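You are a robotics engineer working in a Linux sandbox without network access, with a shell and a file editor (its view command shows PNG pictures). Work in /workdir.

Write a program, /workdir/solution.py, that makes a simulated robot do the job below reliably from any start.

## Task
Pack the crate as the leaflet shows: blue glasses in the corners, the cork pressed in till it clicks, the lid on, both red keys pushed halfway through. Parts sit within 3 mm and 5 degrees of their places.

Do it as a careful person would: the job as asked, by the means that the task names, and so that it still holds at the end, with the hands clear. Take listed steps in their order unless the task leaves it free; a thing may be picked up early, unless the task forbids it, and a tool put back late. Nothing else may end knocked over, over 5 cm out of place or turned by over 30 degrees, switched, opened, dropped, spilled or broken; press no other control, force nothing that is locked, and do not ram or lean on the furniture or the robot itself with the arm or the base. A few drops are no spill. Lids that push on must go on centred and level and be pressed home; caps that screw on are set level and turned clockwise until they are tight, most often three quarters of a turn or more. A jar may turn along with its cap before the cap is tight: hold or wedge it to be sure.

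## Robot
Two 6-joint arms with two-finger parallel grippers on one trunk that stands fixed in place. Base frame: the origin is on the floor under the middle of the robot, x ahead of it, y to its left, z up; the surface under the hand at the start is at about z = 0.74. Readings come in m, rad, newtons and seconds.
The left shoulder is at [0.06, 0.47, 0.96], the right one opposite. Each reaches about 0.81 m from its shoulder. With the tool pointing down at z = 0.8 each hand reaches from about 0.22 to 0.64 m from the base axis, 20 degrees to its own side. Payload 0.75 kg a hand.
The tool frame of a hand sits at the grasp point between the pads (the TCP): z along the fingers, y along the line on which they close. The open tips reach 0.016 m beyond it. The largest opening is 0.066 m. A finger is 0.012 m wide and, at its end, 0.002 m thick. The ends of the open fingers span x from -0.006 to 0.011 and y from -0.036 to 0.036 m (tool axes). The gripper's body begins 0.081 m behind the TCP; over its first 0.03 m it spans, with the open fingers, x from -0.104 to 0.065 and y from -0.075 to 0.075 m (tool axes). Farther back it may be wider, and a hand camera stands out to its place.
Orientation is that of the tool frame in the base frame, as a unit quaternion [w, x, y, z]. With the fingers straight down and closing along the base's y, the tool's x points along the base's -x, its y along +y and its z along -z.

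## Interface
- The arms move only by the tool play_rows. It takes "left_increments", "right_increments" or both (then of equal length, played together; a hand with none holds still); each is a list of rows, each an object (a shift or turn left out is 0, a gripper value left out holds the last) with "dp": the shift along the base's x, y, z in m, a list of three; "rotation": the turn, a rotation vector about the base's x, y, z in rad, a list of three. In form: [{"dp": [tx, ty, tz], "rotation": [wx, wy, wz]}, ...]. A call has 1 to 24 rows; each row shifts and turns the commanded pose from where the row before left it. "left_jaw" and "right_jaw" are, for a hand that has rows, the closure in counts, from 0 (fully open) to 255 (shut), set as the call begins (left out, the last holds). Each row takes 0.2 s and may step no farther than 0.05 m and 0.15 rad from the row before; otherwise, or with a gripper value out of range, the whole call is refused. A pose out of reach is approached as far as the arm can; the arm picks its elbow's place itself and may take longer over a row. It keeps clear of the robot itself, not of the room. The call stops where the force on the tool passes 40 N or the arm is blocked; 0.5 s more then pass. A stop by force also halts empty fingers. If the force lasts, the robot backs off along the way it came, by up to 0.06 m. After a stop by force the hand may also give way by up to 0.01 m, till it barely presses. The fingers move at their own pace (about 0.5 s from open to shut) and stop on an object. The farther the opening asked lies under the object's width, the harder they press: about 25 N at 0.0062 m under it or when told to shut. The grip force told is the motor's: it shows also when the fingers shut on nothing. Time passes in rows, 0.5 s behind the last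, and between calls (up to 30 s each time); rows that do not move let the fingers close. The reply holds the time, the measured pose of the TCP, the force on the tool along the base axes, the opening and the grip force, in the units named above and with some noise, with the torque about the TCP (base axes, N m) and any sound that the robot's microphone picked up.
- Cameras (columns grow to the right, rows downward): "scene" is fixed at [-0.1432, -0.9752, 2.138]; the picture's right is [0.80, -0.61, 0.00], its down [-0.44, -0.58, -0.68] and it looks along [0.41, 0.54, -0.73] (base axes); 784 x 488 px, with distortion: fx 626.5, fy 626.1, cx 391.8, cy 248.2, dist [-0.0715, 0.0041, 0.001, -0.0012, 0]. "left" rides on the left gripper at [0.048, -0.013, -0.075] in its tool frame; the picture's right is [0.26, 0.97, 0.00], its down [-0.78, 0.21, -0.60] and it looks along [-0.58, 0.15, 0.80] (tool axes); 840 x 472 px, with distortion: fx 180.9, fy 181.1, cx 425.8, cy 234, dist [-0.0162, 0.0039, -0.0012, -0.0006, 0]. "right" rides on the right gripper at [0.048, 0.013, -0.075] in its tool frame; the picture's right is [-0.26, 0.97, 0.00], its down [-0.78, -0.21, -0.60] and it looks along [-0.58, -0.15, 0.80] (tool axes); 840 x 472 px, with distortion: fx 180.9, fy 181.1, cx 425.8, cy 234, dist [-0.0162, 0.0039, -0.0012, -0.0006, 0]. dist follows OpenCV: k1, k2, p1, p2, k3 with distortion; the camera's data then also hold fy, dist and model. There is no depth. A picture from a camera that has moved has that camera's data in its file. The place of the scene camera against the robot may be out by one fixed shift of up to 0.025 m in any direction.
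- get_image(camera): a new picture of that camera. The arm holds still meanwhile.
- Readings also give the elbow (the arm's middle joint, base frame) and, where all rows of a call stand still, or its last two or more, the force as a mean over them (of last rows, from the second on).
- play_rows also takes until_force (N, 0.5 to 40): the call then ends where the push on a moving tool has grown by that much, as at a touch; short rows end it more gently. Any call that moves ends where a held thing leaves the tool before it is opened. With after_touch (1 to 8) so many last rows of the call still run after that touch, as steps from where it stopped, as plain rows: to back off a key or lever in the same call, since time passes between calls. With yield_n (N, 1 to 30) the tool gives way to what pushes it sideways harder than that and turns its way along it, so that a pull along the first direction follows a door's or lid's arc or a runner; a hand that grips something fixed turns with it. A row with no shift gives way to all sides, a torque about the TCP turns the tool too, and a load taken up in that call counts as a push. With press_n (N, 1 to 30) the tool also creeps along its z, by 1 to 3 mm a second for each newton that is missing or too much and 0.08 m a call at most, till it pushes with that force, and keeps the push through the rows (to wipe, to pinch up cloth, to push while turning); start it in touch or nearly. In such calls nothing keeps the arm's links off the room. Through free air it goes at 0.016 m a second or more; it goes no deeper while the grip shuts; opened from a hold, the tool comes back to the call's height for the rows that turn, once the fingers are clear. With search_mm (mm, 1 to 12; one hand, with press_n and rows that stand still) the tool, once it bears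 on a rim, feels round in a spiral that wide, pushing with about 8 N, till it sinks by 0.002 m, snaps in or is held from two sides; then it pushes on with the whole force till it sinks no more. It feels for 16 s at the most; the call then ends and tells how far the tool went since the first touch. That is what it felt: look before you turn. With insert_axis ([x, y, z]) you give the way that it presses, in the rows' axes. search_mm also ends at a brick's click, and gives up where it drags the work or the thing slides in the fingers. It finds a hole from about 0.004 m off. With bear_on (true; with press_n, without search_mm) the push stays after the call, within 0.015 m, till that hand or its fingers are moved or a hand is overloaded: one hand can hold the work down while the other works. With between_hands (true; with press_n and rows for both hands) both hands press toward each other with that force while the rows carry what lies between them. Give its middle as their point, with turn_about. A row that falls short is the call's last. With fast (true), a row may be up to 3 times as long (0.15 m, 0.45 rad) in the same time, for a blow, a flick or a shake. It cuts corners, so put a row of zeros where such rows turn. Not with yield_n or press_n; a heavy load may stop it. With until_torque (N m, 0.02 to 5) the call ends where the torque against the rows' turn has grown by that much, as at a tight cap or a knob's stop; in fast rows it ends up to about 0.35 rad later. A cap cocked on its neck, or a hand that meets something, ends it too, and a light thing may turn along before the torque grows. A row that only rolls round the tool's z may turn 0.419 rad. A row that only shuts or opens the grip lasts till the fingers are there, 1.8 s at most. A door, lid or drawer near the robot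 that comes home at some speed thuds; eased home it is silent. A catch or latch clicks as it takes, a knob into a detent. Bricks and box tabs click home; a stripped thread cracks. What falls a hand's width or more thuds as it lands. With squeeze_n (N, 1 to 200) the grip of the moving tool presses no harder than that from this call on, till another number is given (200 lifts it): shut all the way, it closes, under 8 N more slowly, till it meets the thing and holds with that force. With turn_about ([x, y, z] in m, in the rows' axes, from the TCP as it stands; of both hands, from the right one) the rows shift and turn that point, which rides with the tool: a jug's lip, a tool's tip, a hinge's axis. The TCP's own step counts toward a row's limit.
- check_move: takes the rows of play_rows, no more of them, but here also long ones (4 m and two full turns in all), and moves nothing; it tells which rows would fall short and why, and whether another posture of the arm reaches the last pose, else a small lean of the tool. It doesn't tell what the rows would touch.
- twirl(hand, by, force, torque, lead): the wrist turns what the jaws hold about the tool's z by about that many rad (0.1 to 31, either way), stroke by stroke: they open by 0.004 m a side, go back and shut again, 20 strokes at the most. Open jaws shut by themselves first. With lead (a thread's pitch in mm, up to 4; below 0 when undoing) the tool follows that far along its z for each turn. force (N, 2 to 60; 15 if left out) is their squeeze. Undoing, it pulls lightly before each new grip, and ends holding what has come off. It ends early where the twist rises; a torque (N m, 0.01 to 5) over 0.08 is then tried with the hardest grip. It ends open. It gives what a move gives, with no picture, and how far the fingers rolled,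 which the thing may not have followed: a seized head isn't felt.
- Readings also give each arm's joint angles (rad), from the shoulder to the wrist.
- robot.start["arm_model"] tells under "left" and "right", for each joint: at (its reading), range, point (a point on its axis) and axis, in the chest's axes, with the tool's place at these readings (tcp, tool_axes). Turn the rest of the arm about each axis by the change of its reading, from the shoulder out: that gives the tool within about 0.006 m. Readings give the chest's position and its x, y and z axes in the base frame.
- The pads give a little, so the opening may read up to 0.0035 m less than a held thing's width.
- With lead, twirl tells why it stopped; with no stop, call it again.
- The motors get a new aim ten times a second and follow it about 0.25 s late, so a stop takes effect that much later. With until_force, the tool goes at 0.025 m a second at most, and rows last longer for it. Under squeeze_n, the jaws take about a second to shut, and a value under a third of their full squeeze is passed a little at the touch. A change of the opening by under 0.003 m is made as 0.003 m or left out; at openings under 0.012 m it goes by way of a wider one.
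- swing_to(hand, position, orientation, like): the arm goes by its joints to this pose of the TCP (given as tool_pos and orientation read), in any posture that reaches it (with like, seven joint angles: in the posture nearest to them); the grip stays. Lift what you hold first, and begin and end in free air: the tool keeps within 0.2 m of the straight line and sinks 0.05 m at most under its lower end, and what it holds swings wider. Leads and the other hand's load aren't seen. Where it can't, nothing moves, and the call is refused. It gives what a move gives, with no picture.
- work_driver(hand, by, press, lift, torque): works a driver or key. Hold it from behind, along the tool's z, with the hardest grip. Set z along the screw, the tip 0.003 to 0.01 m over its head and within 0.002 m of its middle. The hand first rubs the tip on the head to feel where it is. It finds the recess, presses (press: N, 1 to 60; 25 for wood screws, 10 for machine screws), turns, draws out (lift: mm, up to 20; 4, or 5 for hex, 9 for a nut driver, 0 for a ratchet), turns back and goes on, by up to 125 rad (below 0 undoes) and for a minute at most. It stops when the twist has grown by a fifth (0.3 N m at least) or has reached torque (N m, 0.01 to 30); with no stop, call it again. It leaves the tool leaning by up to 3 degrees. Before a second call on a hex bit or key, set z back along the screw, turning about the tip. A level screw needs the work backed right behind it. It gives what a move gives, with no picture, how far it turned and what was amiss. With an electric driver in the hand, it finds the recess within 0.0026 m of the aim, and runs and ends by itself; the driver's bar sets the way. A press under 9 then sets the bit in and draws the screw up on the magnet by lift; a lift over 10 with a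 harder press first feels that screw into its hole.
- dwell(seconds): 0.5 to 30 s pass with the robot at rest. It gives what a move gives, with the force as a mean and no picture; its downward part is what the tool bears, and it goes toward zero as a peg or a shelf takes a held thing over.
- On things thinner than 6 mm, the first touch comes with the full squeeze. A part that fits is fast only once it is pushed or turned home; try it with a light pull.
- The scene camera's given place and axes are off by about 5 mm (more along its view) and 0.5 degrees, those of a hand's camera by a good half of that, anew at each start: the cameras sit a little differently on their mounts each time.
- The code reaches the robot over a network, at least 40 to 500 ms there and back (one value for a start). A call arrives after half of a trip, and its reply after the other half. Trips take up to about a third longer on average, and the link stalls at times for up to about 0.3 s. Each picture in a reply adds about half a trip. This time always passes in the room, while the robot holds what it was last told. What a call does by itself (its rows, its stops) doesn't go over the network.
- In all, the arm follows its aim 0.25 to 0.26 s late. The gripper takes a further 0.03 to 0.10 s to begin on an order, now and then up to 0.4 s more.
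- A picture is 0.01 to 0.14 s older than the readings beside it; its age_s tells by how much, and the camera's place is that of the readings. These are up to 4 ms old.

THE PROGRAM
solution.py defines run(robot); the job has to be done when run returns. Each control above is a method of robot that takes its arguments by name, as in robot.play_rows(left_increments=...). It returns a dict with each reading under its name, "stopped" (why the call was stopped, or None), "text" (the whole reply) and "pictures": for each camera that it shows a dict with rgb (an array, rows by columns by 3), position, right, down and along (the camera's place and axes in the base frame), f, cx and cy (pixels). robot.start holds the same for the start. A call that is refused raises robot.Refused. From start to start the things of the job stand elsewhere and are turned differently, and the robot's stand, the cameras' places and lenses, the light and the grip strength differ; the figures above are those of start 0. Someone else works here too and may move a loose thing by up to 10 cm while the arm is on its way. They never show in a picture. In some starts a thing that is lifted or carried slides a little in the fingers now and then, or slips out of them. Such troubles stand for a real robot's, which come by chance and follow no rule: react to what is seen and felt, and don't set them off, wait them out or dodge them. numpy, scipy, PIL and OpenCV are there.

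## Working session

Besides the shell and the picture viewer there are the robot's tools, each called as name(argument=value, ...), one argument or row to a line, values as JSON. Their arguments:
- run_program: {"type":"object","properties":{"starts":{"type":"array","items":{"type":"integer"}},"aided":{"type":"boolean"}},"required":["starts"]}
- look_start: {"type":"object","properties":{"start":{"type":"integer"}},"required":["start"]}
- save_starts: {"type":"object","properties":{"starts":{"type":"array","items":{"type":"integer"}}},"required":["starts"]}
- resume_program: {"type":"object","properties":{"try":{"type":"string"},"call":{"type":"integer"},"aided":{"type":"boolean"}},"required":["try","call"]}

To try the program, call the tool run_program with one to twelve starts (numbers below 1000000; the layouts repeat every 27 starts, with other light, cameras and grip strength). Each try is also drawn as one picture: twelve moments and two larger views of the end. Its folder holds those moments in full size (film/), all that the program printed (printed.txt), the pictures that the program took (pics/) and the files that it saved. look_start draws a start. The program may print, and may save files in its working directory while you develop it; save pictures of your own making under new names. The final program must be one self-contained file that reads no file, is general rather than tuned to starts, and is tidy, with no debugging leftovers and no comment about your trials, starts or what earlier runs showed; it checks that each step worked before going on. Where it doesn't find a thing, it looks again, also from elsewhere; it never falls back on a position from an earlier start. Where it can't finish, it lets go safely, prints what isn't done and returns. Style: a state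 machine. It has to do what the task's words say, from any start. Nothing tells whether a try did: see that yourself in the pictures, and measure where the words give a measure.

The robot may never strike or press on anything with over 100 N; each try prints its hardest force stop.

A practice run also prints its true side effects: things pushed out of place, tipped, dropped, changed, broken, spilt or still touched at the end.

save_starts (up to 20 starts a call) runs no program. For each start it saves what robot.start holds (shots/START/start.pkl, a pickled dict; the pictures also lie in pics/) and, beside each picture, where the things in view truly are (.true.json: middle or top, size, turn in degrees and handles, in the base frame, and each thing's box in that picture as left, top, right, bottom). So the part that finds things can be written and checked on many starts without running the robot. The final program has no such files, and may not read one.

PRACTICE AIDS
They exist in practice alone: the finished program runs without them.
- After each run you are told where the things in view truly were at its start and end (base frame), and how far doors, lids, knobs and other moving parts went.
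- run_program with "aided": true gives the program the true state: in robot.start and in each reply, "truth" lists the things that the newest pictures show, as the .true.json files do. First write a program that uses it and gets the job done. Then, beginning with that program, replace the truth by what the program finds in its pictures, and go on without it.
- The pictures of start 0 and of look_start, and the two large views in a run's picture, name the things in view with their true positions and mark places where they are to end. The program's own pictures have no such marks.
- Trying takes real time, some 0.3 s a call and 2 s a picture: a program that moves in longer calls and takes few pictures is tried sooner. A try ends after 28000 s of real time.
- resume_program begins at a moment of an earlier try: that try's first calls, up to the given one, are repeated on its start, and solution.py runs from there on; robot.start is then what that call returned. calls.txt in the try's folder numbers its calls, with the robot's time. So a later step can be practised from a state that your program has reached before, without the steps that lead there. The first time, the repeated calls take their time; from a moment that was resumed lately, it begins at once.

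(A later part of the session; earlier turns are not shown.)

```bash
cd /workdir; cat src/g_world.py src/i_scout.py
```

```text
# ---------------------------------------------------------------- what stands on the table

WOOD, BROWN = Tint(29, 14, 0.27, 0.12), Tint(19, 18, 0.14, 0.08)
RED, GREEN, BLUE, ORANGE = Tint(3, 11, 0.38, 0.15), Tint(130, 22, 0.3, 0.1), Tint(228, 22, 0.35, 0.15), Tint(22, 14, 0.42, 0.25)


class Kind:
    """A sort of thing. `period` is the turn after which it looks the same, 0 if round; `rests` are its ways to lie."""

    def __init__(self, name, shape, tint, period, rests=(), wobble=0.7 * DEG, tight=False, square=False):
        self.name, self.shape, self.tint, self.period, self.wobble, self.tight = name, shape, tint, period, wobble, tight
        self.quarters = [flat(0, 0, 0, yaw) for yaw in np.arange(0, period - 1e-6 if square else 1, np.pi / 2)]
        self.rests = [frame(rotation=turn(vector)) for vector in ((0, 0, 0), *rests)]
        for rest in self.rests:
            rest[:3, 3] = -apply(rest, shape.middle) * (1, 1, 0) - apply(rest, shape.vertices)[:, 2].min() * EZ


class Kinds:
    crate = Kind("crate", CRATE, WOOD, np.pi, square=True)
    rack = Kind("rack", RACK, WOOD, 2 * np.pi, square=True)
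    tray = Kind("tray", TRAY, None, np.pi)
    leaflet = Kind("leaflet", LEAFLET, None, 2 * np.pi)
    slots_up = Kind("divider with its slots up", SLOTS_UP, None, np.pi, tight=True)
    slots_down = Kind("divider with its slots down", SLOTS_DOWN, None, np.pi, tight=True)
    flask = Kind("flask", FLASK, GREEN, 0, wobble=8 * DEG)
    corked = Kind("corked flask", CORKED, GREEN, 0, wobble=4 * DEG)
    cork = Kind("cork", CORK, BROWN, 0, wobble=4 * DEG)
    blue = Kind("blue glass", GLASS, BLUE, 0)
    orange = Kind("orange glass", GLASS, ORANGE, 0)
    lid = Kind("lid", LID, WOOD, np.pi, tight=True, square=True)
    key = Kind("key", KEY, RED, np.pi, [(0, np.pi / 2, 0)], 7 * DEG)


class Thing:
    """One thing, at a pose relative to what carries it: an arm, another thing or the room."""

    def __init__(self, kind, local, parent=None):
        self.kind, self.shape, self.local, self.parent = kind, kind.shape, local, parent
        self.grasp = None  # how it was last taken
        self.place = None  # the place in the crate that it fills

    @property
    def pose(self):
        return self.local if self.parent is None else self.parent.pose @ self.local

    @property
    def middle(self):
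        return apply(self.pose, self.shape.middle)

    def put(self, pose, parent=None):
        self.local, self.parent = pose if parent is None else inverse(parent.pose) @ pose, parent


def in_view(view, things):
    """Things as shapes with poses in a camera's axes."""
    back = inverse(view.pose)
    return [(thing.shape, back @ thing.pose) for thing in things]


Match = namedtuple("Match", "pose support tint count view")


def merit(match):
    return match.support * min(match.tint + 0.3, 1)


class Chart(Picture):
    """The table seen from straight above, pieced together from views."""

    CELL, CORNER, CELLS = 3 * MM, np.array([0.15, -0.66]), (250, 440)

    def __init__(self, views, level=TABLE + 16 * MM):
        self.places = self.CORNER + self.CELL * np.moveaxis(np.indices(self.CELLS), 0, -1)
        points = np.dstack([self.places, np.full(self.CELLS, level)]).reshape(-1, 3)
        colour, total = np.full((len(points), 3), 5e-7), np.full(len(points), 1e-6)
        for view in views:
            seen = apply(inverse(view.pose), points)
            weight = ((view.pose[2, 3] - level) / (seen * seen).sum(1)) ** 4
            good = weight > 0.5
            good[good] = view.shows(seen[good])
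            colour += (weight * good)[:, None] * view.sample(view.project(seen).reshape(*self.CELLS, 2)).reshape(-1, 3)
            total += weight * good
        super().__init__((colour / total[:, None]).reshape(*self.CELLS, 3).astype(np.float32))

    def footprint(self, points, middle, cells):
        """The outline of points, filled, in a picture whose corner lies at `middle` less half its size."""
        image = np.zeros(cells, np.uint8)
        corners = ((points[:, :2] - middle) / self.CELL + np.array(cells) // 2)[:, ::-1]
        cv2.fillConvexPoly(image, cv2.convexHull((corners * 16).round().astype(np.int32)), 255, cv2.LINE_AA, 4)
        return image.astype(np.float32) / 255

    def seeds(self, kind, rest, taken, count):
        """Poses at which the chart has the kind's tint and outline, away from the taken things."""
        period = kind.period or 2 * np.pi * (rest[2, 2] < 0.9)
        yaws = np.arange(0, period + 1e-9 * (period == 0), 10 * DEG)
        free = np.ones(self.CELLS, np.float32)
        for thing in taken:
            free *= 1 - self.footprint(apply(thing.pose, thing.shape.vertices), self.places[self.CELLS[0] // 2, self.CELLS[1] // 2], self.CELLS)
        stain, grain, scores = self.stain(kind.tint) * free, self.grain(0.7) * free[..., None], []
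        for yaw in yaws:
            inner = self.footprint(apply(flat(0, 0, 0, yaw) @ rest, kind.shape.vertices), 0, [2 * int(kind.shape.radius / self.CELL) + 13] * 2)
            outer = cv2.dilate(inner, np.ones((9, 9))) - cv2.dilate(inner, np.ones((3, 3)))
            rim = Picture(np.dstack([inner] * 3)).grain(0.7)
            rim = rim / np.linalg.norm(rim, axis=2).sum()
            scores.append(cv2.filter2D(stain, -1, inner / inner.sum() - 0.6 * outer / outer.sum())
                          + sum(cv2.filter2D(grain[..., k], -1, 1.5 * rim[..., k]) for k in range(2)))
        scores, seeds = np.array(scores), []
        while len(seeds) < count and scores.max() > 0.3:
            k, row, column = np.unravel_index(scores.argmax(), scores.shape)
            seeds.append(flat(*self.places[row, column], yaw=yaws[k]) @ rest)
            near = np.linalg.norm(self.places - self.places[row, column], axis=2) < 0.8 * kind.shape.radius
            scores[:, near] = 0
        return seeds


class World:
    """The things that have been found."""

    def __init__(self):
        self.things = []

    def all(self, *kinds):
        return [thing for thing in self.things if thing.kind in kinds]

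    def one(self, kind):
        return next(iter(self.all(kind)), None)

    def add(self, kind, pose, parent=None):
        self.things.append(Thing(kind, pose, parent))
        return self.things[-1]

    def apart_from(self, *things):
        return [thing for thing in self.things if thing not in things]

    def load(self, arm):
        return next((thing for thing in self.things if thing.parent is arm), None)

    def under(self, point):
        """The rack, if a point lies over its board."""
        return next((rack for rack in self.all(Kinds.rack) if (abs(apply(inverse(rack.pose), point)[:2]) < RACK.high[:2]).all()), None)

    def whole(self, thing, without=None):
        """A thing and those that sit tightly in it, and a kind for what they make together."""
        group = [thing] + [other for other in self.things if other.parent is thing and other.kind.tight and other is not without]
        kind = copy(thing.kind)
        if group[1:]:
            kind.shape = joined([(thing.shape, np.eye(4))] + [(other.shape, other.local) for other in group[1:]])
        return group, kind

    def match(self, kind, pose, views, spread, others, most=4):
        """Fits a thing near a pose to the views that show it best."""
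        centre = frame(apply(pose, kind.shape.middle))
        sights = []
        for view in views:
            back, around = inverse(view.pose), in_view(view, others)
            share = view.shows(apply(back @ pose, kind.shape.cloud[0]), around).mean()
            if share > 0.15:
                sights.append((share / size(centre[:3, 3] - view.pose[:3, 3]) ** 2, (view, kind.shape, back @ centre, inverse(centre) @ pose, around)))
        sights = [sight for _, sight in sorted(sights, key=lambda entry: -entry[0])[:most]]
        if not sights:
            return Match(pose, 0.0, 0.0, 0, None)
        fit = refit(sights, 1.5 * spread, hunt(sights, spread, kind.tint, 300)[[0, 6]], (4, 2.5, 2))
        pose = centre @ nudge(fit.x) @ inverse(centre) @ pose
        tint = 1.0
        if kind.tint:
            patches = [(Patch(view, shape, kind.tint, outer @ nudge(fit.x) @ inner, around), outer @ nudge(fit.x) @ inner) for view, shape, outer, inner, around in sights]
            tint = np.average([patch.means(seen[None])[0][0] for patch, seen in patches], weights=[patch.share + 1e-6 for patch, _ in patches])
        return Match(pose, fit.support, tint, fit.count, sights[0][0])

    def candidates(self, kind, chart, views, count, others, rough=False):
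        """Matches of a kind apart from other things, best first. Rough views are not yet calibrated, and are used singly."""
        big = kind.shape.radius > 0.04
        taken = [thing for thing in others if (big or thing.kind not in (Kinds.rack, Kinds.tray)) and not isinstance(thing.parent, Arm)]
        spread = np.array([7 * MM, 7 * MM, 2.5 * MM, kind.wobble, kind.wobble, 6 * DEG if kind.period else 0.1 * DEG])
        spread += rough * np.array([2 * MM, 2 * MM, 5 * MM, 2.5 * DEG, 2.5 * DEG, 0])
        most, matches = 1 if rough else 4, []
        for rest in kind.rests:
            for seed in chart.seeds(kind, rest, taken, count):
                seed[2, 3] += TRAY_FLOOR * MM * (kind.shape is GLASS) + BOARD * MM * (not big and bool(self.under(seed[:3, 3])))
                matches += [self.match(kind, seed @ quarter, views, spread, others, most) for quarter in kind.quarters]
        if matches and kind.quarters[1:]:
            best = max(matches, key=merit)
            matches += [self.match(kind, best.pose @ quarter, views, spread / 2, others, most) for quarter in kind.quarters]
        return sorted(matches, key=merit, reverse=True)
# ---------------------------------------------------------------- finding things

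OUTLOOKS = ((0.6, 0.38), (0.33, 0.34), (0.33, 0.06), (0.55, 0.05))


def note(*words):
    print(*words)


def levelled(pose):
    return flat(*pose[:2, 3], TABLE, yaw_of(pose))


def nearest_alike(kind, pose, like):
    """Of the poses that fill a place, the one turned most nearly like another."""
    angle = yaw_of(inverse(pose) @ like)
    return pose @ flat(0, 0, 0, angle - wrap(angle, kind.period) if kind.period else angle)


class Scout:
    """Calibrates the arms, finds the things and keeps their poses up to date."""

    def __init__(self, pilot):
        self.pilot, self.arms, self.world = pilot, pilot.arms, pilot.world
        self.calibration = None

    def look_over(self, arm, turned=0.0):
        """Views of an arm's half of the table."""
        return [view for x, y in OUTLOOKS for view in self.pilot.look_at(arm, (x, y * arm.side, TABLE), 0.28, turned * arm.side)]

    def look_round(self, arm, point):
        """Views of the table round a point."""
        if size((point - arm.shoulder)[:2]) > 0.72:
            return []
        target = np.array([*point[:2], TABLE]) + 0.05 * about_z(arm.heading(point))[:, 0]
        return [view for turned in (-30 * DEG, 30 * DEG) for view in self.pilot.look_at(arm, target, 0.28, turned)]

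    # -- calibration

    def survey(self, turned):
        """Measures both arms' errors against the crate, and enters the crate, the rack and the leaflet. Gives the views."""
        self.world.things, self.calibration, views = [], Calibration(self.arms), []
        for arm in self.arms:
            own = self.look_over(arm, turned)
            measure_mount(arm, own)
            own = [arm.place_view(view, view.joints, view.opening) for view in own]
            matches = self.world.candidates(Kinds.crate, Chart(own), own, 3, (), rough=True)
            note("crate", arm.hand, np.array([m.support * 100 for m in matches]))
            if not matches or matches[0].support < 0.6:
                raise Trouble("the crate is not in sight")
            pose, view = matches[0].pose, matches[0].view
            if not self.calibration.landmarks:
                self.calibration.landmarks.append(nearest_alike(Kinds.crate, levelled(pose), np.eye(4)))
            self.sight(view, nearest_alike(Kinds.crate, pose, self.calibration.landmarks[0]), 0.3)
            tour = self.tour(arm, ((35, -30, 0), (35, 60, 20), (-35, 30, 0), (-35, -70, -20)))
            if len(tour) < 2:
                raise Trouble("the crate has been moved")
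            views += own + tour
        if not (self.tour(self.arms[0], ((0, 0, 0),)) or self.tour(self.arms[0], ((20, 30, 0),))):
            raise Trouble("the crate has been moved")
        views = [view.arm.place_view(view, view.joints, view.opening) for view in views]
        self.world.add(Kinds.crate, self.calibration.landmarks[0])
        rack = self.world.add(Kinds.rack, flat(0, 0))
        for kind, x in zip([Kinds.slots_up] * 2 + [Kinds.slots_down] * 2, RACK_SLOTS):
            self.world.add(kind, frame((x * MM, 0, BOARD * MM)), rack)
        if not self.refind(rack, views):
            raise Trouble("the rack is not in sight")
        self.find_leaflet(views)
        return views

    def sight(self, view, pose, doubt):
        """Adds a view of the crate near a pose to the calibration, if it shows there."""
        seen, root, fit = self.calibration.locate(view, CRATE, pose, doubt * np.r_[[5 * MM] * 3, [1.5 * DEG] * 3])
        note("sight", round(fit.support, 2), fit.x[:3] / MM, fit.x[3:] / DEG)
        if fit.support > 0.64:
            self.calibration.add(view, seen, root)
        return fit.support > 0.64

    def tour(self, arm, angles):
        """Sights the crate from several sides; gives the views that showed it."""
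        views = []
        for angle in angles:
            pose = self.calibration.landmarks[-1]
            views += [view for view in self.pilot.look_at(arm, pose[:3, 3] + 0.04 * EZ, 0.22, *np.array(angle) * DEG) if self.sight(view, pose, 1.0)]
        return views

    def recalibrate(self, crate):
        """Refines the arms' errors with the empty crate at a new place."""
        self.calibration.landmarks.append(crate.pose)
        for arm in self.arms:
            self.tour(arm, ((0, 0, 0), (30, 50, 0)))
        crate.put(self.calibration.landmarks[-1])

    # -- searching

    def find_leaflet(self, views):
        spread = np.array([25 * MM, 35 * MM, 1 * MM, 0.2 * DEG, 1 * DEG, 4 * DEG])
        x, y = self.world.one(Kinds.crate).pose[:2, 3]
        matches = [self.world.match(Kinds.leaflet, flat(x + 0.2, y + aside), views, spread, self.world.things, 6) for aside in (-0.1, 0, 0.07, 0.14, 0.21)]
        match = max(matches, key=merit)
        note("leaflet", round(match.support, 2), match.pose[:3, 3] / MM)
        if match.support > 0.5:
            self.world.add(Kinds.leaflet, match.pose)

    def find_tray(self):
        """Enters the tray, if the glasses stand in two rows of four."""
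        points = np.array([thing.middle[:2] for thing in self.world.all(Kinds.blue, Kinds.orange)], np.float32)
        if len(points) > 5:
            middle, sides, angle = cv2.minAreaRect(points)
            if size(np.sort(sides) - (0.066, 0.198)) < 0.02:
                self.world.add(Kinds.tray, flat(*middle, yaw=(angle + 90 * (sides[0] > sides[1])) * DEG))

    def refind(self, thing, views):
        """Searches the views for the crate or the rack, with what sits in it."""
        group, kind = self.world.whole(thing)
        others = [other for other in self.world.apart_from(thing) if other.parent is not thing]
        level = 16 if thing.kind is Kinds.rack else LID_TOP if group[-1].kind is Kinds.lid else WALL_TOP
        matches = self.world.candidates(kind, Chart(views, TABLE + level * MM), views, 3, others)
        note("refind", kind.name, np.array([m.support * 100 for m in matches[:5]]), matches and matches[0].pose[:3, 3] / MM)
        if matches and matches[0].support > 0.56:
            thing.put(nearest_alike(kind, levelled(matches[0].pose), thing.pose))
            return True
        return False

    def find(self, kind, count, chart, views):
        """Enters up to so many new things of a kind that show in the views."""
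        for match in self.world.candidates(kind, chart, views, count + 3, self.world.things):
            middle = apply(match.pose, kind.shape.middle)
            known = [thing for thing in self.world.things if thing.kind not in (Kinds.rack, Kinds.tray)]
            if (count and match.support > 0.48 and match.tint > (0.3 if match.support > 0.62 else 0.55)
                    and all(thing.shape.distance(apply(inverse(thing.pose), [middle]))[0] > 3 * MM for thing in known)):
                self.world.add(kind, match.pose).put(match.pose, self.world.under(middle))
                count -= 1
                note("found", kind.name, round(match.support, 2), round(match.tint, 2), middle / MM, round(tilt_of(match.pose) / DEG))

    def take_stock(self, views):
        """Checks the things near the views; forgets those that have gone, and finds the crate and the rack anew."""
        loose = [thing for thing in self.world.things if not (thing.place or thing.parent in self.arms or thing.parent and thing.kind.tight)]
        near = [thing for thing in loose if thing.kind.tint and any(size(thing.middle - view.pose[:3, 3]) < 0.36 for view in views)]
        gone = [thing for thing in near if not self.track(thing, views, 1.5)]
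        self.world.things = [thing for thing in self.world.things if thing not in gone or thing.kind in (Kinds.crate, Kinds.rack)]
        for thing in self.world.all(Kinds.crate, Kinds.rack):
            if thing in gone:
                self.refind(thing, views)

    def find_missing(self, places, views):
        """Looks for a thing for each place that has none yet."""
        chart = Chart(views)
        for kind in sorted({place.kind for place in places}, key=lambda kind: (-kind.shape.radius, kind.name)):
            count = sum(place.kind is kind for place in places) - sum(not thing.place for thing in self.world.all(kind))
            if count > 0 and kind.tint:
                self.find(kind, count, chart, views)

    # -- measuring

    def track(self, thing, views, doubt=1.0):
        """Brings a thing's pose up to date; tells whether it is still there."""
        thing = thing.parent if thing.parent and thing.kind.tight else thing
        group, kind = self.world.whole(thing)
        spread = doubt * np.array([3.5 * MM, 3.5 * MM, 1.5 * MM, kind.wobble / 2, kind.wobble / 2, 2 * DEG if kind.period else 0.1 * DEG])
        poses = [thing.pose]
        if kind is Kinds.key or thing.kind is Kinds.key:
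            poses = [thing.pose @ frame(rotation=about_y(k * np.pi / 2)) for k in range(4)]
            poses = [max(poses, key=lambda pose: pose[2] @ rest[2]) for rest in kind.rests[:1 if thing.parent and thing.parent.kind is Kinds.crate else 2]]
        matches = [self.world.match(kind, pose, views, spread, self.world.apart_from(*group)) for pose in poses]
        match = max(matches, key=merit)
        step = difference(match.pose, thing.pose)
        note("  track", kind.name, *[round(m.support, 2) for m in matches], "tint", round(match.tint, 2), match.count, step[:3] / MM, step[3:] / DEG)
        if match.support < (0.56 if kind.shape.radius > 0.1 else 0.42) or match.tint < (0.2 if match.support > 0.55 else 0.45):
            return False
        thing.put(match.pose, thing.parent)
        return True

    def compare(self, thing, views, pivot, spread):
        """Fits a thing and the crate at once. Gives the crate's pose as the first view has it, or None if the thing does not show."""
        crate = self.world.one(Kinds.crate)
        group, whole = self.world.whole(crate, thing)
        loose = [other for other in self.world.apart_from(thing, *group) if other.parent is crate]
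        centre, pose = frame(crate.middle), thing.pose
        shift = np.array([2 * MM, 2 * MM, 1.5 * MM, 0.4 * DEG, 0.4 * DEG, 0.7 * DEG])
        hiding, about = [in_view(view, loose) for view in views], inverse(centre) @ crate.pose

        def poses(x):
            return pivot @ nudge(x[:6]) @ inverse(pivot) @ pose, centre @ nudge(x[6:12]) @ about

        def scene(x):
            mine, its = poses(x)
            parts = []
            for k, view in enumerate(views):
                back = inverse(centre @ nudge(x[12:] * k) @ inverse(centre) @ view.pose)
                a, b = (thing.shape, back @ mine), (whole.shape, back @ its)
                parts += [(view, *a, [b] + hiding[k]), (view, *b, [a] + hiding[k])]
            return parts

        start = np.zeros(18)
        first = scene(start)
        mine = [(view, shape, seen @ inverse(pose) @ pivot, inverse(pivot) @ pose, others) for view, shape, seen, others in first[::2]]
        its = [(view, shape, seen @ inverse(about), about, others) for view, shape, seen, others in first[1::2]]
        starts = [np.r_[a, b, np.zeros(6)] for a, b in zip(hunt(mine, spread, thing.kind.tint, 300)[[0, 6]], hunt(its, shift, None, 200)[[0, 4]])]
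        spreads = np.r_[1.5 * spread, 1.5 * shift, shift]
        fit = max((Fit(scene, spreads, x).refine((3, 2)) for x in starts + [start]), key=lambda fit: sum(fit.supports)).refine((2,))
        counts = np.array([trace.count for trace in fit.traces]).reshape(-1, 2) + 1e-6
        supports = (np.reshape(fit.supports, (-1, 2)) * counts).sum(0) / counts.sum(0)
        note("  compare", *["%d/%d" % (100 * s, t.count) for s, t in zip(fit.supports, fit.traces)], *(fit.x.reshape(3, 6) / np.repeat([MM, DEG], 3)))
        if supports[1] < 0.52:
            raise Trouble("the crate is not where it was")
        if supports[0] < 0.5:
            return None
        found, seen = poses(fit.x)
        crate.put(levelled(seen))
        thing.put(found if thing.parent in self.arms else crate.pose @ inverse(seen) @ found, thing.parent)
        return seen
```

```bash
cd /workdir; cat src/h_plan.py
```

```text
# ---------------------------------------------------------------- grasps and plans

CRUISE = TABLE + 0.13
Grasp = namedtuple("Grasp", "pose held width opening cost")
Place = namedtuple("Place", "kind pose entry")
Plan = namedtuple("Plan", "cost arm thing grasp goal place")


def grasps_at(points, headings, leans, width, opening, cost=0.0, twist=0.0, base=np.eye(4)):
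    """Tool poses in a thing's axes, and its pose in the tool's once the fingers have shut and turned it by `twist`.

    Lengths are in millimetres and angles in degrees.
    """
    def tool(point, heading, lean):
        axes = pointing(heading * DEG, lean * DEG)
        return base @ frame(np.array(point) * MM - axes @ PAD, axes)

    return [Grasp(tool(point, heading + twist, lean), inverse(tool(point, heading, lean)), width * MM, opening * MM, cost + ((lean - 5) / 25) ** 2)
            for point, heading, lean in product(points, headings, leans)]


def grasps_of(thing, rough=False):
    """The ways to hold a thing; rough ones only serve to move it somewhere handier."""
    kind, all_round = thing.kind, range(0, 360, 15)
    if kind is Kinds.key:
        upright = thing.pose[2, 2] > 0.7
        if not rough:
            return grasps_at([(0, -17, 0), (0, 17, 0)], (90, -90), range(-20, 50, 10), 12, 30) if upright else []
        base = np.eye(4) if upright else frame(rotation=about_y(-np.pi / 2))
        grasps = grasps_at([(0, 0, 1.5)], (0, 180), range(-40, 55, 5), 54, 66, 0.5, base=base)
        for twist in range(-45, 46, 15):
            grasps += grasps_at([(0, 0, 0)], (90, -90), range(0, 55, 5), 12 if upright else 16, 32 + abs(twist) / 3, (twist / 25) ** 2, twist, base)
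        return grasps
    if kind is Kinds.crate:
        return grasps_at([(-85.5, 0, 39), (85.5, 0, 39)], (90, -90), range(0, 45, 10), 9, 28)
    if kind is Kinds.rack:
        return grasps_at([(x, 0, 17) for x in RACK_SLOTS], (90, -90), range(0, 35, 10), 16, 28)
    if kind is Kinds.lid:
        return [grasp for twist, along in product(range(-36, 37, 12), (-10, 0, 10))
                for grasp in grasps_at([(along, 0, 23)], (0, 180), range(0, 54, 4), 18, 40 + abs(twist) / 2, (twist / 15) ** 2 + abs(along) / 4, twist)]
    if kind in (Kinds.flask, Kinds.corked):
        return grasps_at([(0, 0, 52.5)], all_round, range(0, 25, 10), 24.8, 44)
    if kind is Kinds.cork:
        return grasps_at([(0, 0, 15)], all_round, range(0, 45 if rough else 25, 10), 24.8, 42)
    if kind.shape is GLASS:
        return grasps_at([(0, 0, 58)], all_round, range(0, 45, 10), 41, 56)
    return grasps_at([(0, 0, 30)], (90, -90), range(-20, 45, 10), 3, 20)


def places_in_crate():
    """What goes where, in the leaflet's order. `entry` leads from a place to where the part comes free."""
    def place(kind, x, y, z, entry, yaw=0.0):
        return Place(kind, flat(x * MM, y * MM, z * MM, yaw), np.array(entry) * MM)

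    over_walls = (0, 0, WALL_TOP - FLOOR)
    return [*(place(Kinds.slots_up, a * PITCH / 2, 0, FLOOR, over_walls) for a in (1, -1)),
            *(place(Kinds.slots_down, 0, a * PITCH / 2, FLOOR, over_walls, np.pi / 2) for a in (-1, 1)),
            place(Kinds.flask, 0, 0, FLOOR, over_walls),
            place(Kinds.cork, 0, 0, FLOOR + CORK_SEAT, (0, 0, 8)),
            *(place(Kinds.blue, a * PITCH, b * PITCH, FLOOR, over_walls) for b, a in product((1, -1), repeat=2)),
            *(place(Kinds.orange, a * PITCH, b * PITCH, FLOOR, over_walls) for a, b in ((0, 1), (1, 0), (0, -1), (-1, 0))),
            place(Kinds.lid, 0, 0, POST_SHOULDER, (0, 0, POST_TOP - POST_SHOULDER)),
            *(place(Kinds.key, 0, a * TENON, LID_TOP + 8, (0, -a * 35, 0)) for a in (-1, 1))]


def alike(kind, pose):
    """The poses in which a thing fills the same place."""
    return [pose @ flat(0, 0, 0, yaw) for yaw in np.arange(0, 2 * np.pi - 1e-6, kind.period or 15 * DEG)]


def gap(shape, pose, other, other_pose, most):
    """The distance between two shapes, up to `most`."""
    between = inverse(pose) @ other_pose
    if size(apply(between, other.middle) - shape.middle) < shape.radius + other.radius + most:
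        for solid, points in ((shape, apply(between, other.wire)), (other, apply(inverse(between), shape.wire))):
            points = points[((points > solid.low - most) & (points < solid.high + most)).all(1)]
            if len(points):
                most = min(most, solid.distance(points).min())
    return most


def clearance(tool, opening, things, most=8 * MM):
    """The room round a hand. Its body must keep farther off than its fingers."""
    for shape, spare in ((fingers(round(opening / MM)), 0), (HAND_BODY, 6 * MM)):
        most = min(most, apply(tool, shape.vertices)[:, 2].min() - TABLE - 2 * spare + 2 * MM)
        for thing in things:
            if most > 0:
                most = gap(shape, tool, thing.shape, thing.pose, most + spare) - spare
    return most


def upward(tool):
    """The way up that keeps a thing midway between the fingers."""
    return unit(EZ - tool[2, 1] * tool[:3, 1])


def release_opening(grasp):
    return min(max(grasp.width + 7 * MM, 14 * MM), FULL_OPENING)


class Planner:
    """Picks the arm and the grasp by which a thing gets to one of several poses with the most ease and room."""

    def __init__(self, arms, world):
        self.arms, self.world = arms, world
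        self.shunned = []  # arms and tool poses with which a grasp has failed

    def station(self, arm, tool, opening, offsets, things):
        """The cost of being at a pose and at some offsets from it."""
        poses = [shifted(tool, offset) for offset in ((0, 0, 0), *offsets)]
        strain = max(arm.strain(pose) for pose in poses)
        room = min(clearance(pose, opening, things) for pose in poses) if np.isfinite(strain) else 0
        return strain + (8 * MM / room - 1) if room > 1.2 * MM else np.inf

    def pick(self, arm, thing, grasp):
        """The cost of getting the fingers round a thing."""
        tool = thing.pose @ grasp.pose
        if gap(HAND_BODY, tool, thing.shape, thing.pose, 4 * MM) < 4 * MM:
            return np.inf
        others, turned = self.world.apart_from(thing), tool @ grasp.held
        jostles = size(difference(turned, thing.pose)[3:]) > DEG and any(
            gap(thing.shape, turned, other.shape, other.pose, 2 * MM) < 2 * MM for other in others if other is not thing.parent)
        return self.station(arm, tool, grasp.opening, [0.03 * upward(tool)], others) + 4 * jostles

    def plan(self, thing, goals, place=None, rough=False):
        """The best plan, or None. `goals` are pairs of a pose and its own cost."""
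        held, options = thing.parent in self.arms, []
        if held:
            options.append((0, 0, thing.parent, thing.grasp._replace(held=thing.local)))
        for arm, grasp in product(self.arms, () if held else grasps_of(thing, rough)):
            tool = thing.pose @ grasp.pose
            cost = grasp.cost + sum(2 for other, pose in self.shunned if other is arm and size(difference(pose, tool)[3:]) < 25 * DEG)
            if not self.world.load(arm):
                options.append((cost + arm.strain(tool), cost, arm, grasp))
        others = [other for other in self.world.apart_from(thing) if other.parent is not thing]
        entry = self.world.one(Kinds.crate).pose[:3, :3] @ place.entry if place else np.zeros(3)
        way_in = [entry + 0.025 * EZ, entry] + [entry / 3, entry * 2 / 3] * bool(size(entry) > 2 * entry[2])
        best, known = Plan(np.inf, *[None] * 5), {}
        for bound, cost, arm, grasp in sorted(options, key=lambda option: option[0]):
            if bound >= best.cost:
                break
            cost += 0 if held else self.pick(arm, thing, grasp)
            back = inverse(grasp.held)
            for goal, extra in goals:
                if cost + extra < best.cost:
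                    end = goal @ back
                    key = (arm, grasp.width, (end.round(3) + 0.0).tobytes())
                    if key not in known:
                        known[key] = self.station(arm, end, release_opening(grasp), way_in, others)
                    if cost + extra + known[key] < best.cost:
                        best = Plan(cost + extra + known[key], arm, thing, grasp, goal, place)
        return best if best.arm else None


# ---------------------------------------------------------------- getting about


class Pilot:
    """Moves the hands over the things on the table, and takes pictures."""

    def __init__(self, arms, world):
        self.arms, self.world = arms, world

    def other(self, arm):
        return self.arms[self.arms[0] is arm]

    def parts(self, arm, pose):
        """The hand and its load as shapes, with the tool at a pose."""
        load = self.world.load(arm)
        return [(fingers(round(arm.opening / MM)), pose), (HAND_BODY, pose)] + ([(load.shape, pose @ load.local)] if load else [])

    def lowest(self, arm, pose):
        """The lowest point of the hand and its load, which may hang a little askew."""
        load = self.world.load(arm)
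        heights = [apply(at, shape.vertices)[:, 2].min() for shape, at in self.parts(arm, pose)]
        return min(*heights, heights[-1] - 0.1 * load.shape.radius if load else np.inf)

    def room(self, arm, pose, most):
        """The distance from a hand and its load to the other hand and the leaflet."""
        other = self.other(arm)
        around = self.parts(other, other.pose) + [(thing.shape, thing.pose) for thing in self.world.all(Kinds.leaflet)]
        return min(gap(*part, *obstacle, most) for part in self.parts(arm, pose) for obstacle in around)

    def raised(self, arm, pose, reach=0.596):
        """A pose lifted clear of everything on the table, and drawn in where that takes it out of reach."""
        pose = shifted(pose, max(CRUISE - self.lowest(arm, pose), 0) * EZ)
        outward = unit((apply(pose, -WRIST * EZ) - arm.shoulder) * (1, 1, 0))
        return shifted(pose, -1.1 * max(arm.stretch(pose) - reach, 0) * outward)

    def rise(self, arm):
        pose = self.raised(arm, arm.pose)
        if pose[2, 3] > arm.pose[2, 3] + 8 * MM:
            arm.line(pose, 0.02)

    def route(self, arm, goal):
        """The readings on a way over to above the goal, and the room that it leaves."""
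        start, goal, routes = arm.pose, self.raised(arm, goal), []
        for via in ([], [start], [goal], [start, goal]):
            stops = [arm.solve(pose, 0.605) for pose in [self.raised(arm, pose, 0.48) for pose in via] + [goal]]
            if any(joints is None for joints in stops):
                continue
            path = [joints for a, b in zip([arm.joints] + stops, stops) for joints in arm.sweep(a, b)]
            lifted = [arm.solve(self.raised(arm, arm.pose_at(joints), 0.6), 0.605) for joints in path]
            path = [old if new is None or size(new - old) > 0.5 else new for old, new in zip(path, lifted)]
            routes.append((min(self.room(arm, arm.pose_at(joints), 25 * MM) for joints in path), path))
            if routes[-1][0] >= min(self.room(arm, start, 25 * MM), self.room(arm, goal, 25 * MM)) - 1 * MM:
                break
        return max(routes, key=lambda route: route[0], default=(0, None))

    def travel(self, arm, goal):
        """Goes up, and over to above the goal."""
        self.rise(arm)
        if arm.calls > 25:
            arm.swing(arm.joints)
        room, path = self.route(arm, goal)
        if room <= 0:
            raise Trouble(f"there is no free way for the {arm.hand} hand")
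        arm.follow(path)

    def home(self, arm):
        """The pose in which a hand waits; a load stays level."""
        lean = np.arccos(-arm.pose[2, 2]) if self.world.load(arm) else 10 * DEG
        return frame((0.39 + 0.1 * np.sin(lean - 10 * DEG), 0.45 * arm.side, 0.98), pointing(0, lean))

    def park(self, arm):
        if size(difference(self.home(arm), arm.pose)[:3]) > 0.03:
            self.travel(arm, self.home(arm))

    def viewpoint(self, arm, target, distance, turned=0.0, roll=0.0, aside=0.0):
        """A pose from which the camera sees a point, as steeply and from as near that distance as may be."""
        best = None
        for lean, factor, extra in product(np.arange(10, 55, 5) * DEG, (1, 1.13, 1.27, 1.42, 1.6), (0, -0.3, 0.3)):
            axes = pointing(arm.heading(target) + turned + extra, lean, roll)
            pose = frame(target - axes @ (arm.mount[:3, 3] + factor * distance * unit(np.array([-0.1, np.tan(aside), 1]))), axes)
            cost = lean / (15 * DEG) + 6 * (factor - 1) + 2 * abs(extra) + 0.5 * arm.strain(pose)
            if cost < (best[0] if best else np.inf) and self.lowest(arm, pose) > CRUISE and self.room(arm, pose, 0.03) >= 0.03:
                best = cost, pose

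    def post(self, arm, thing, tools):
        """Takes an idle hand to where it best sees what the other one holds at the first of some poses."""
        worker, view = self.other(arm), copy(arm.view)
        busy = [part for tool in tools for part in self.parts(worker, tool)]
        pose = tools[0] @ thing.local
        target = apply(pose, thing.shape.middle)
        hiding = busy[:2] + [(other.shape, other.pose) for other in self.world.things if size(other.middle - target) < 0.15 and other is not thing]
        view.screens = [(fingers(round(arm.opening / MM)), inverse(arm.mount))]
        own = unit(target - apply(tools[0], worker.mount[:3, 3]))

        def worth(tool):
            strain, back = arm.strain(tool), inverse(tool @ arm.mount)
            if strain > 3 or (abs(view.project(apply(back, target)) - view.centre + (0, 100)) > (330, 110)).any():
                return 0
            count = Trace(view, thing.shape, back @ pose, [(shape, back @ at) for shape, at in hiding], 4.0).count
            return count * (1.1 - (own @ unit(target - inverse(back)[:3, 3])) ** 2) / (1 + 0.1 * strain)

        options = [(1.4 * worth(arm.pose), arm.pose)]
        for bearing, distance, aside, lean in product(np.arange(-150, 151, 20) * DEG, (0.17, 0.21, 0.25, 0.29), (-1, 0, 1), (15 * DEG, 40 * DEG)):
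            bearing += arm.heading(target)
            axes = pointing(bearing + aside * 50 * DEG, lean)
            tool = self.raised(arm, frame(target - distance * about_z(bearing)[:, 0] - axes @ arm.mount[:3, 3], axes))
            options.append((worth(tool), tool))
        for value, tool in sorted(options, key=lambda option: -option[0]):
            if value > 0 and min(gap(*part, *obstacle, 0.035) for part in self.parts(arm, tool) for obstacle in busy) >= 0.035:
                if tool is options[0][1]:
                    return True
                room, path = self.route(arm, tool)
                if room >= 20 * MM:
                    arm.follow(path)
                    return True
        return False

    def look(self, arm):
        view, other = arm.look(), self.other(arm)
        view.screens += [(shape, inverse(view.pose) @ pose) for shape, pose in self.parts(other, other.pose)[:2]]
        return view

    def look_at(self, arm, target, distance, *angles):
        """A list of one view of a point, or of none if no pose gives one."""
        self.park(self.other(arm))
        pose = self.viewpoint(arm, np.array(target), distance, *angles)
        if pose is None:
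            return []
        self.travel(arm, pose)
        return [self.look(arm)]
```

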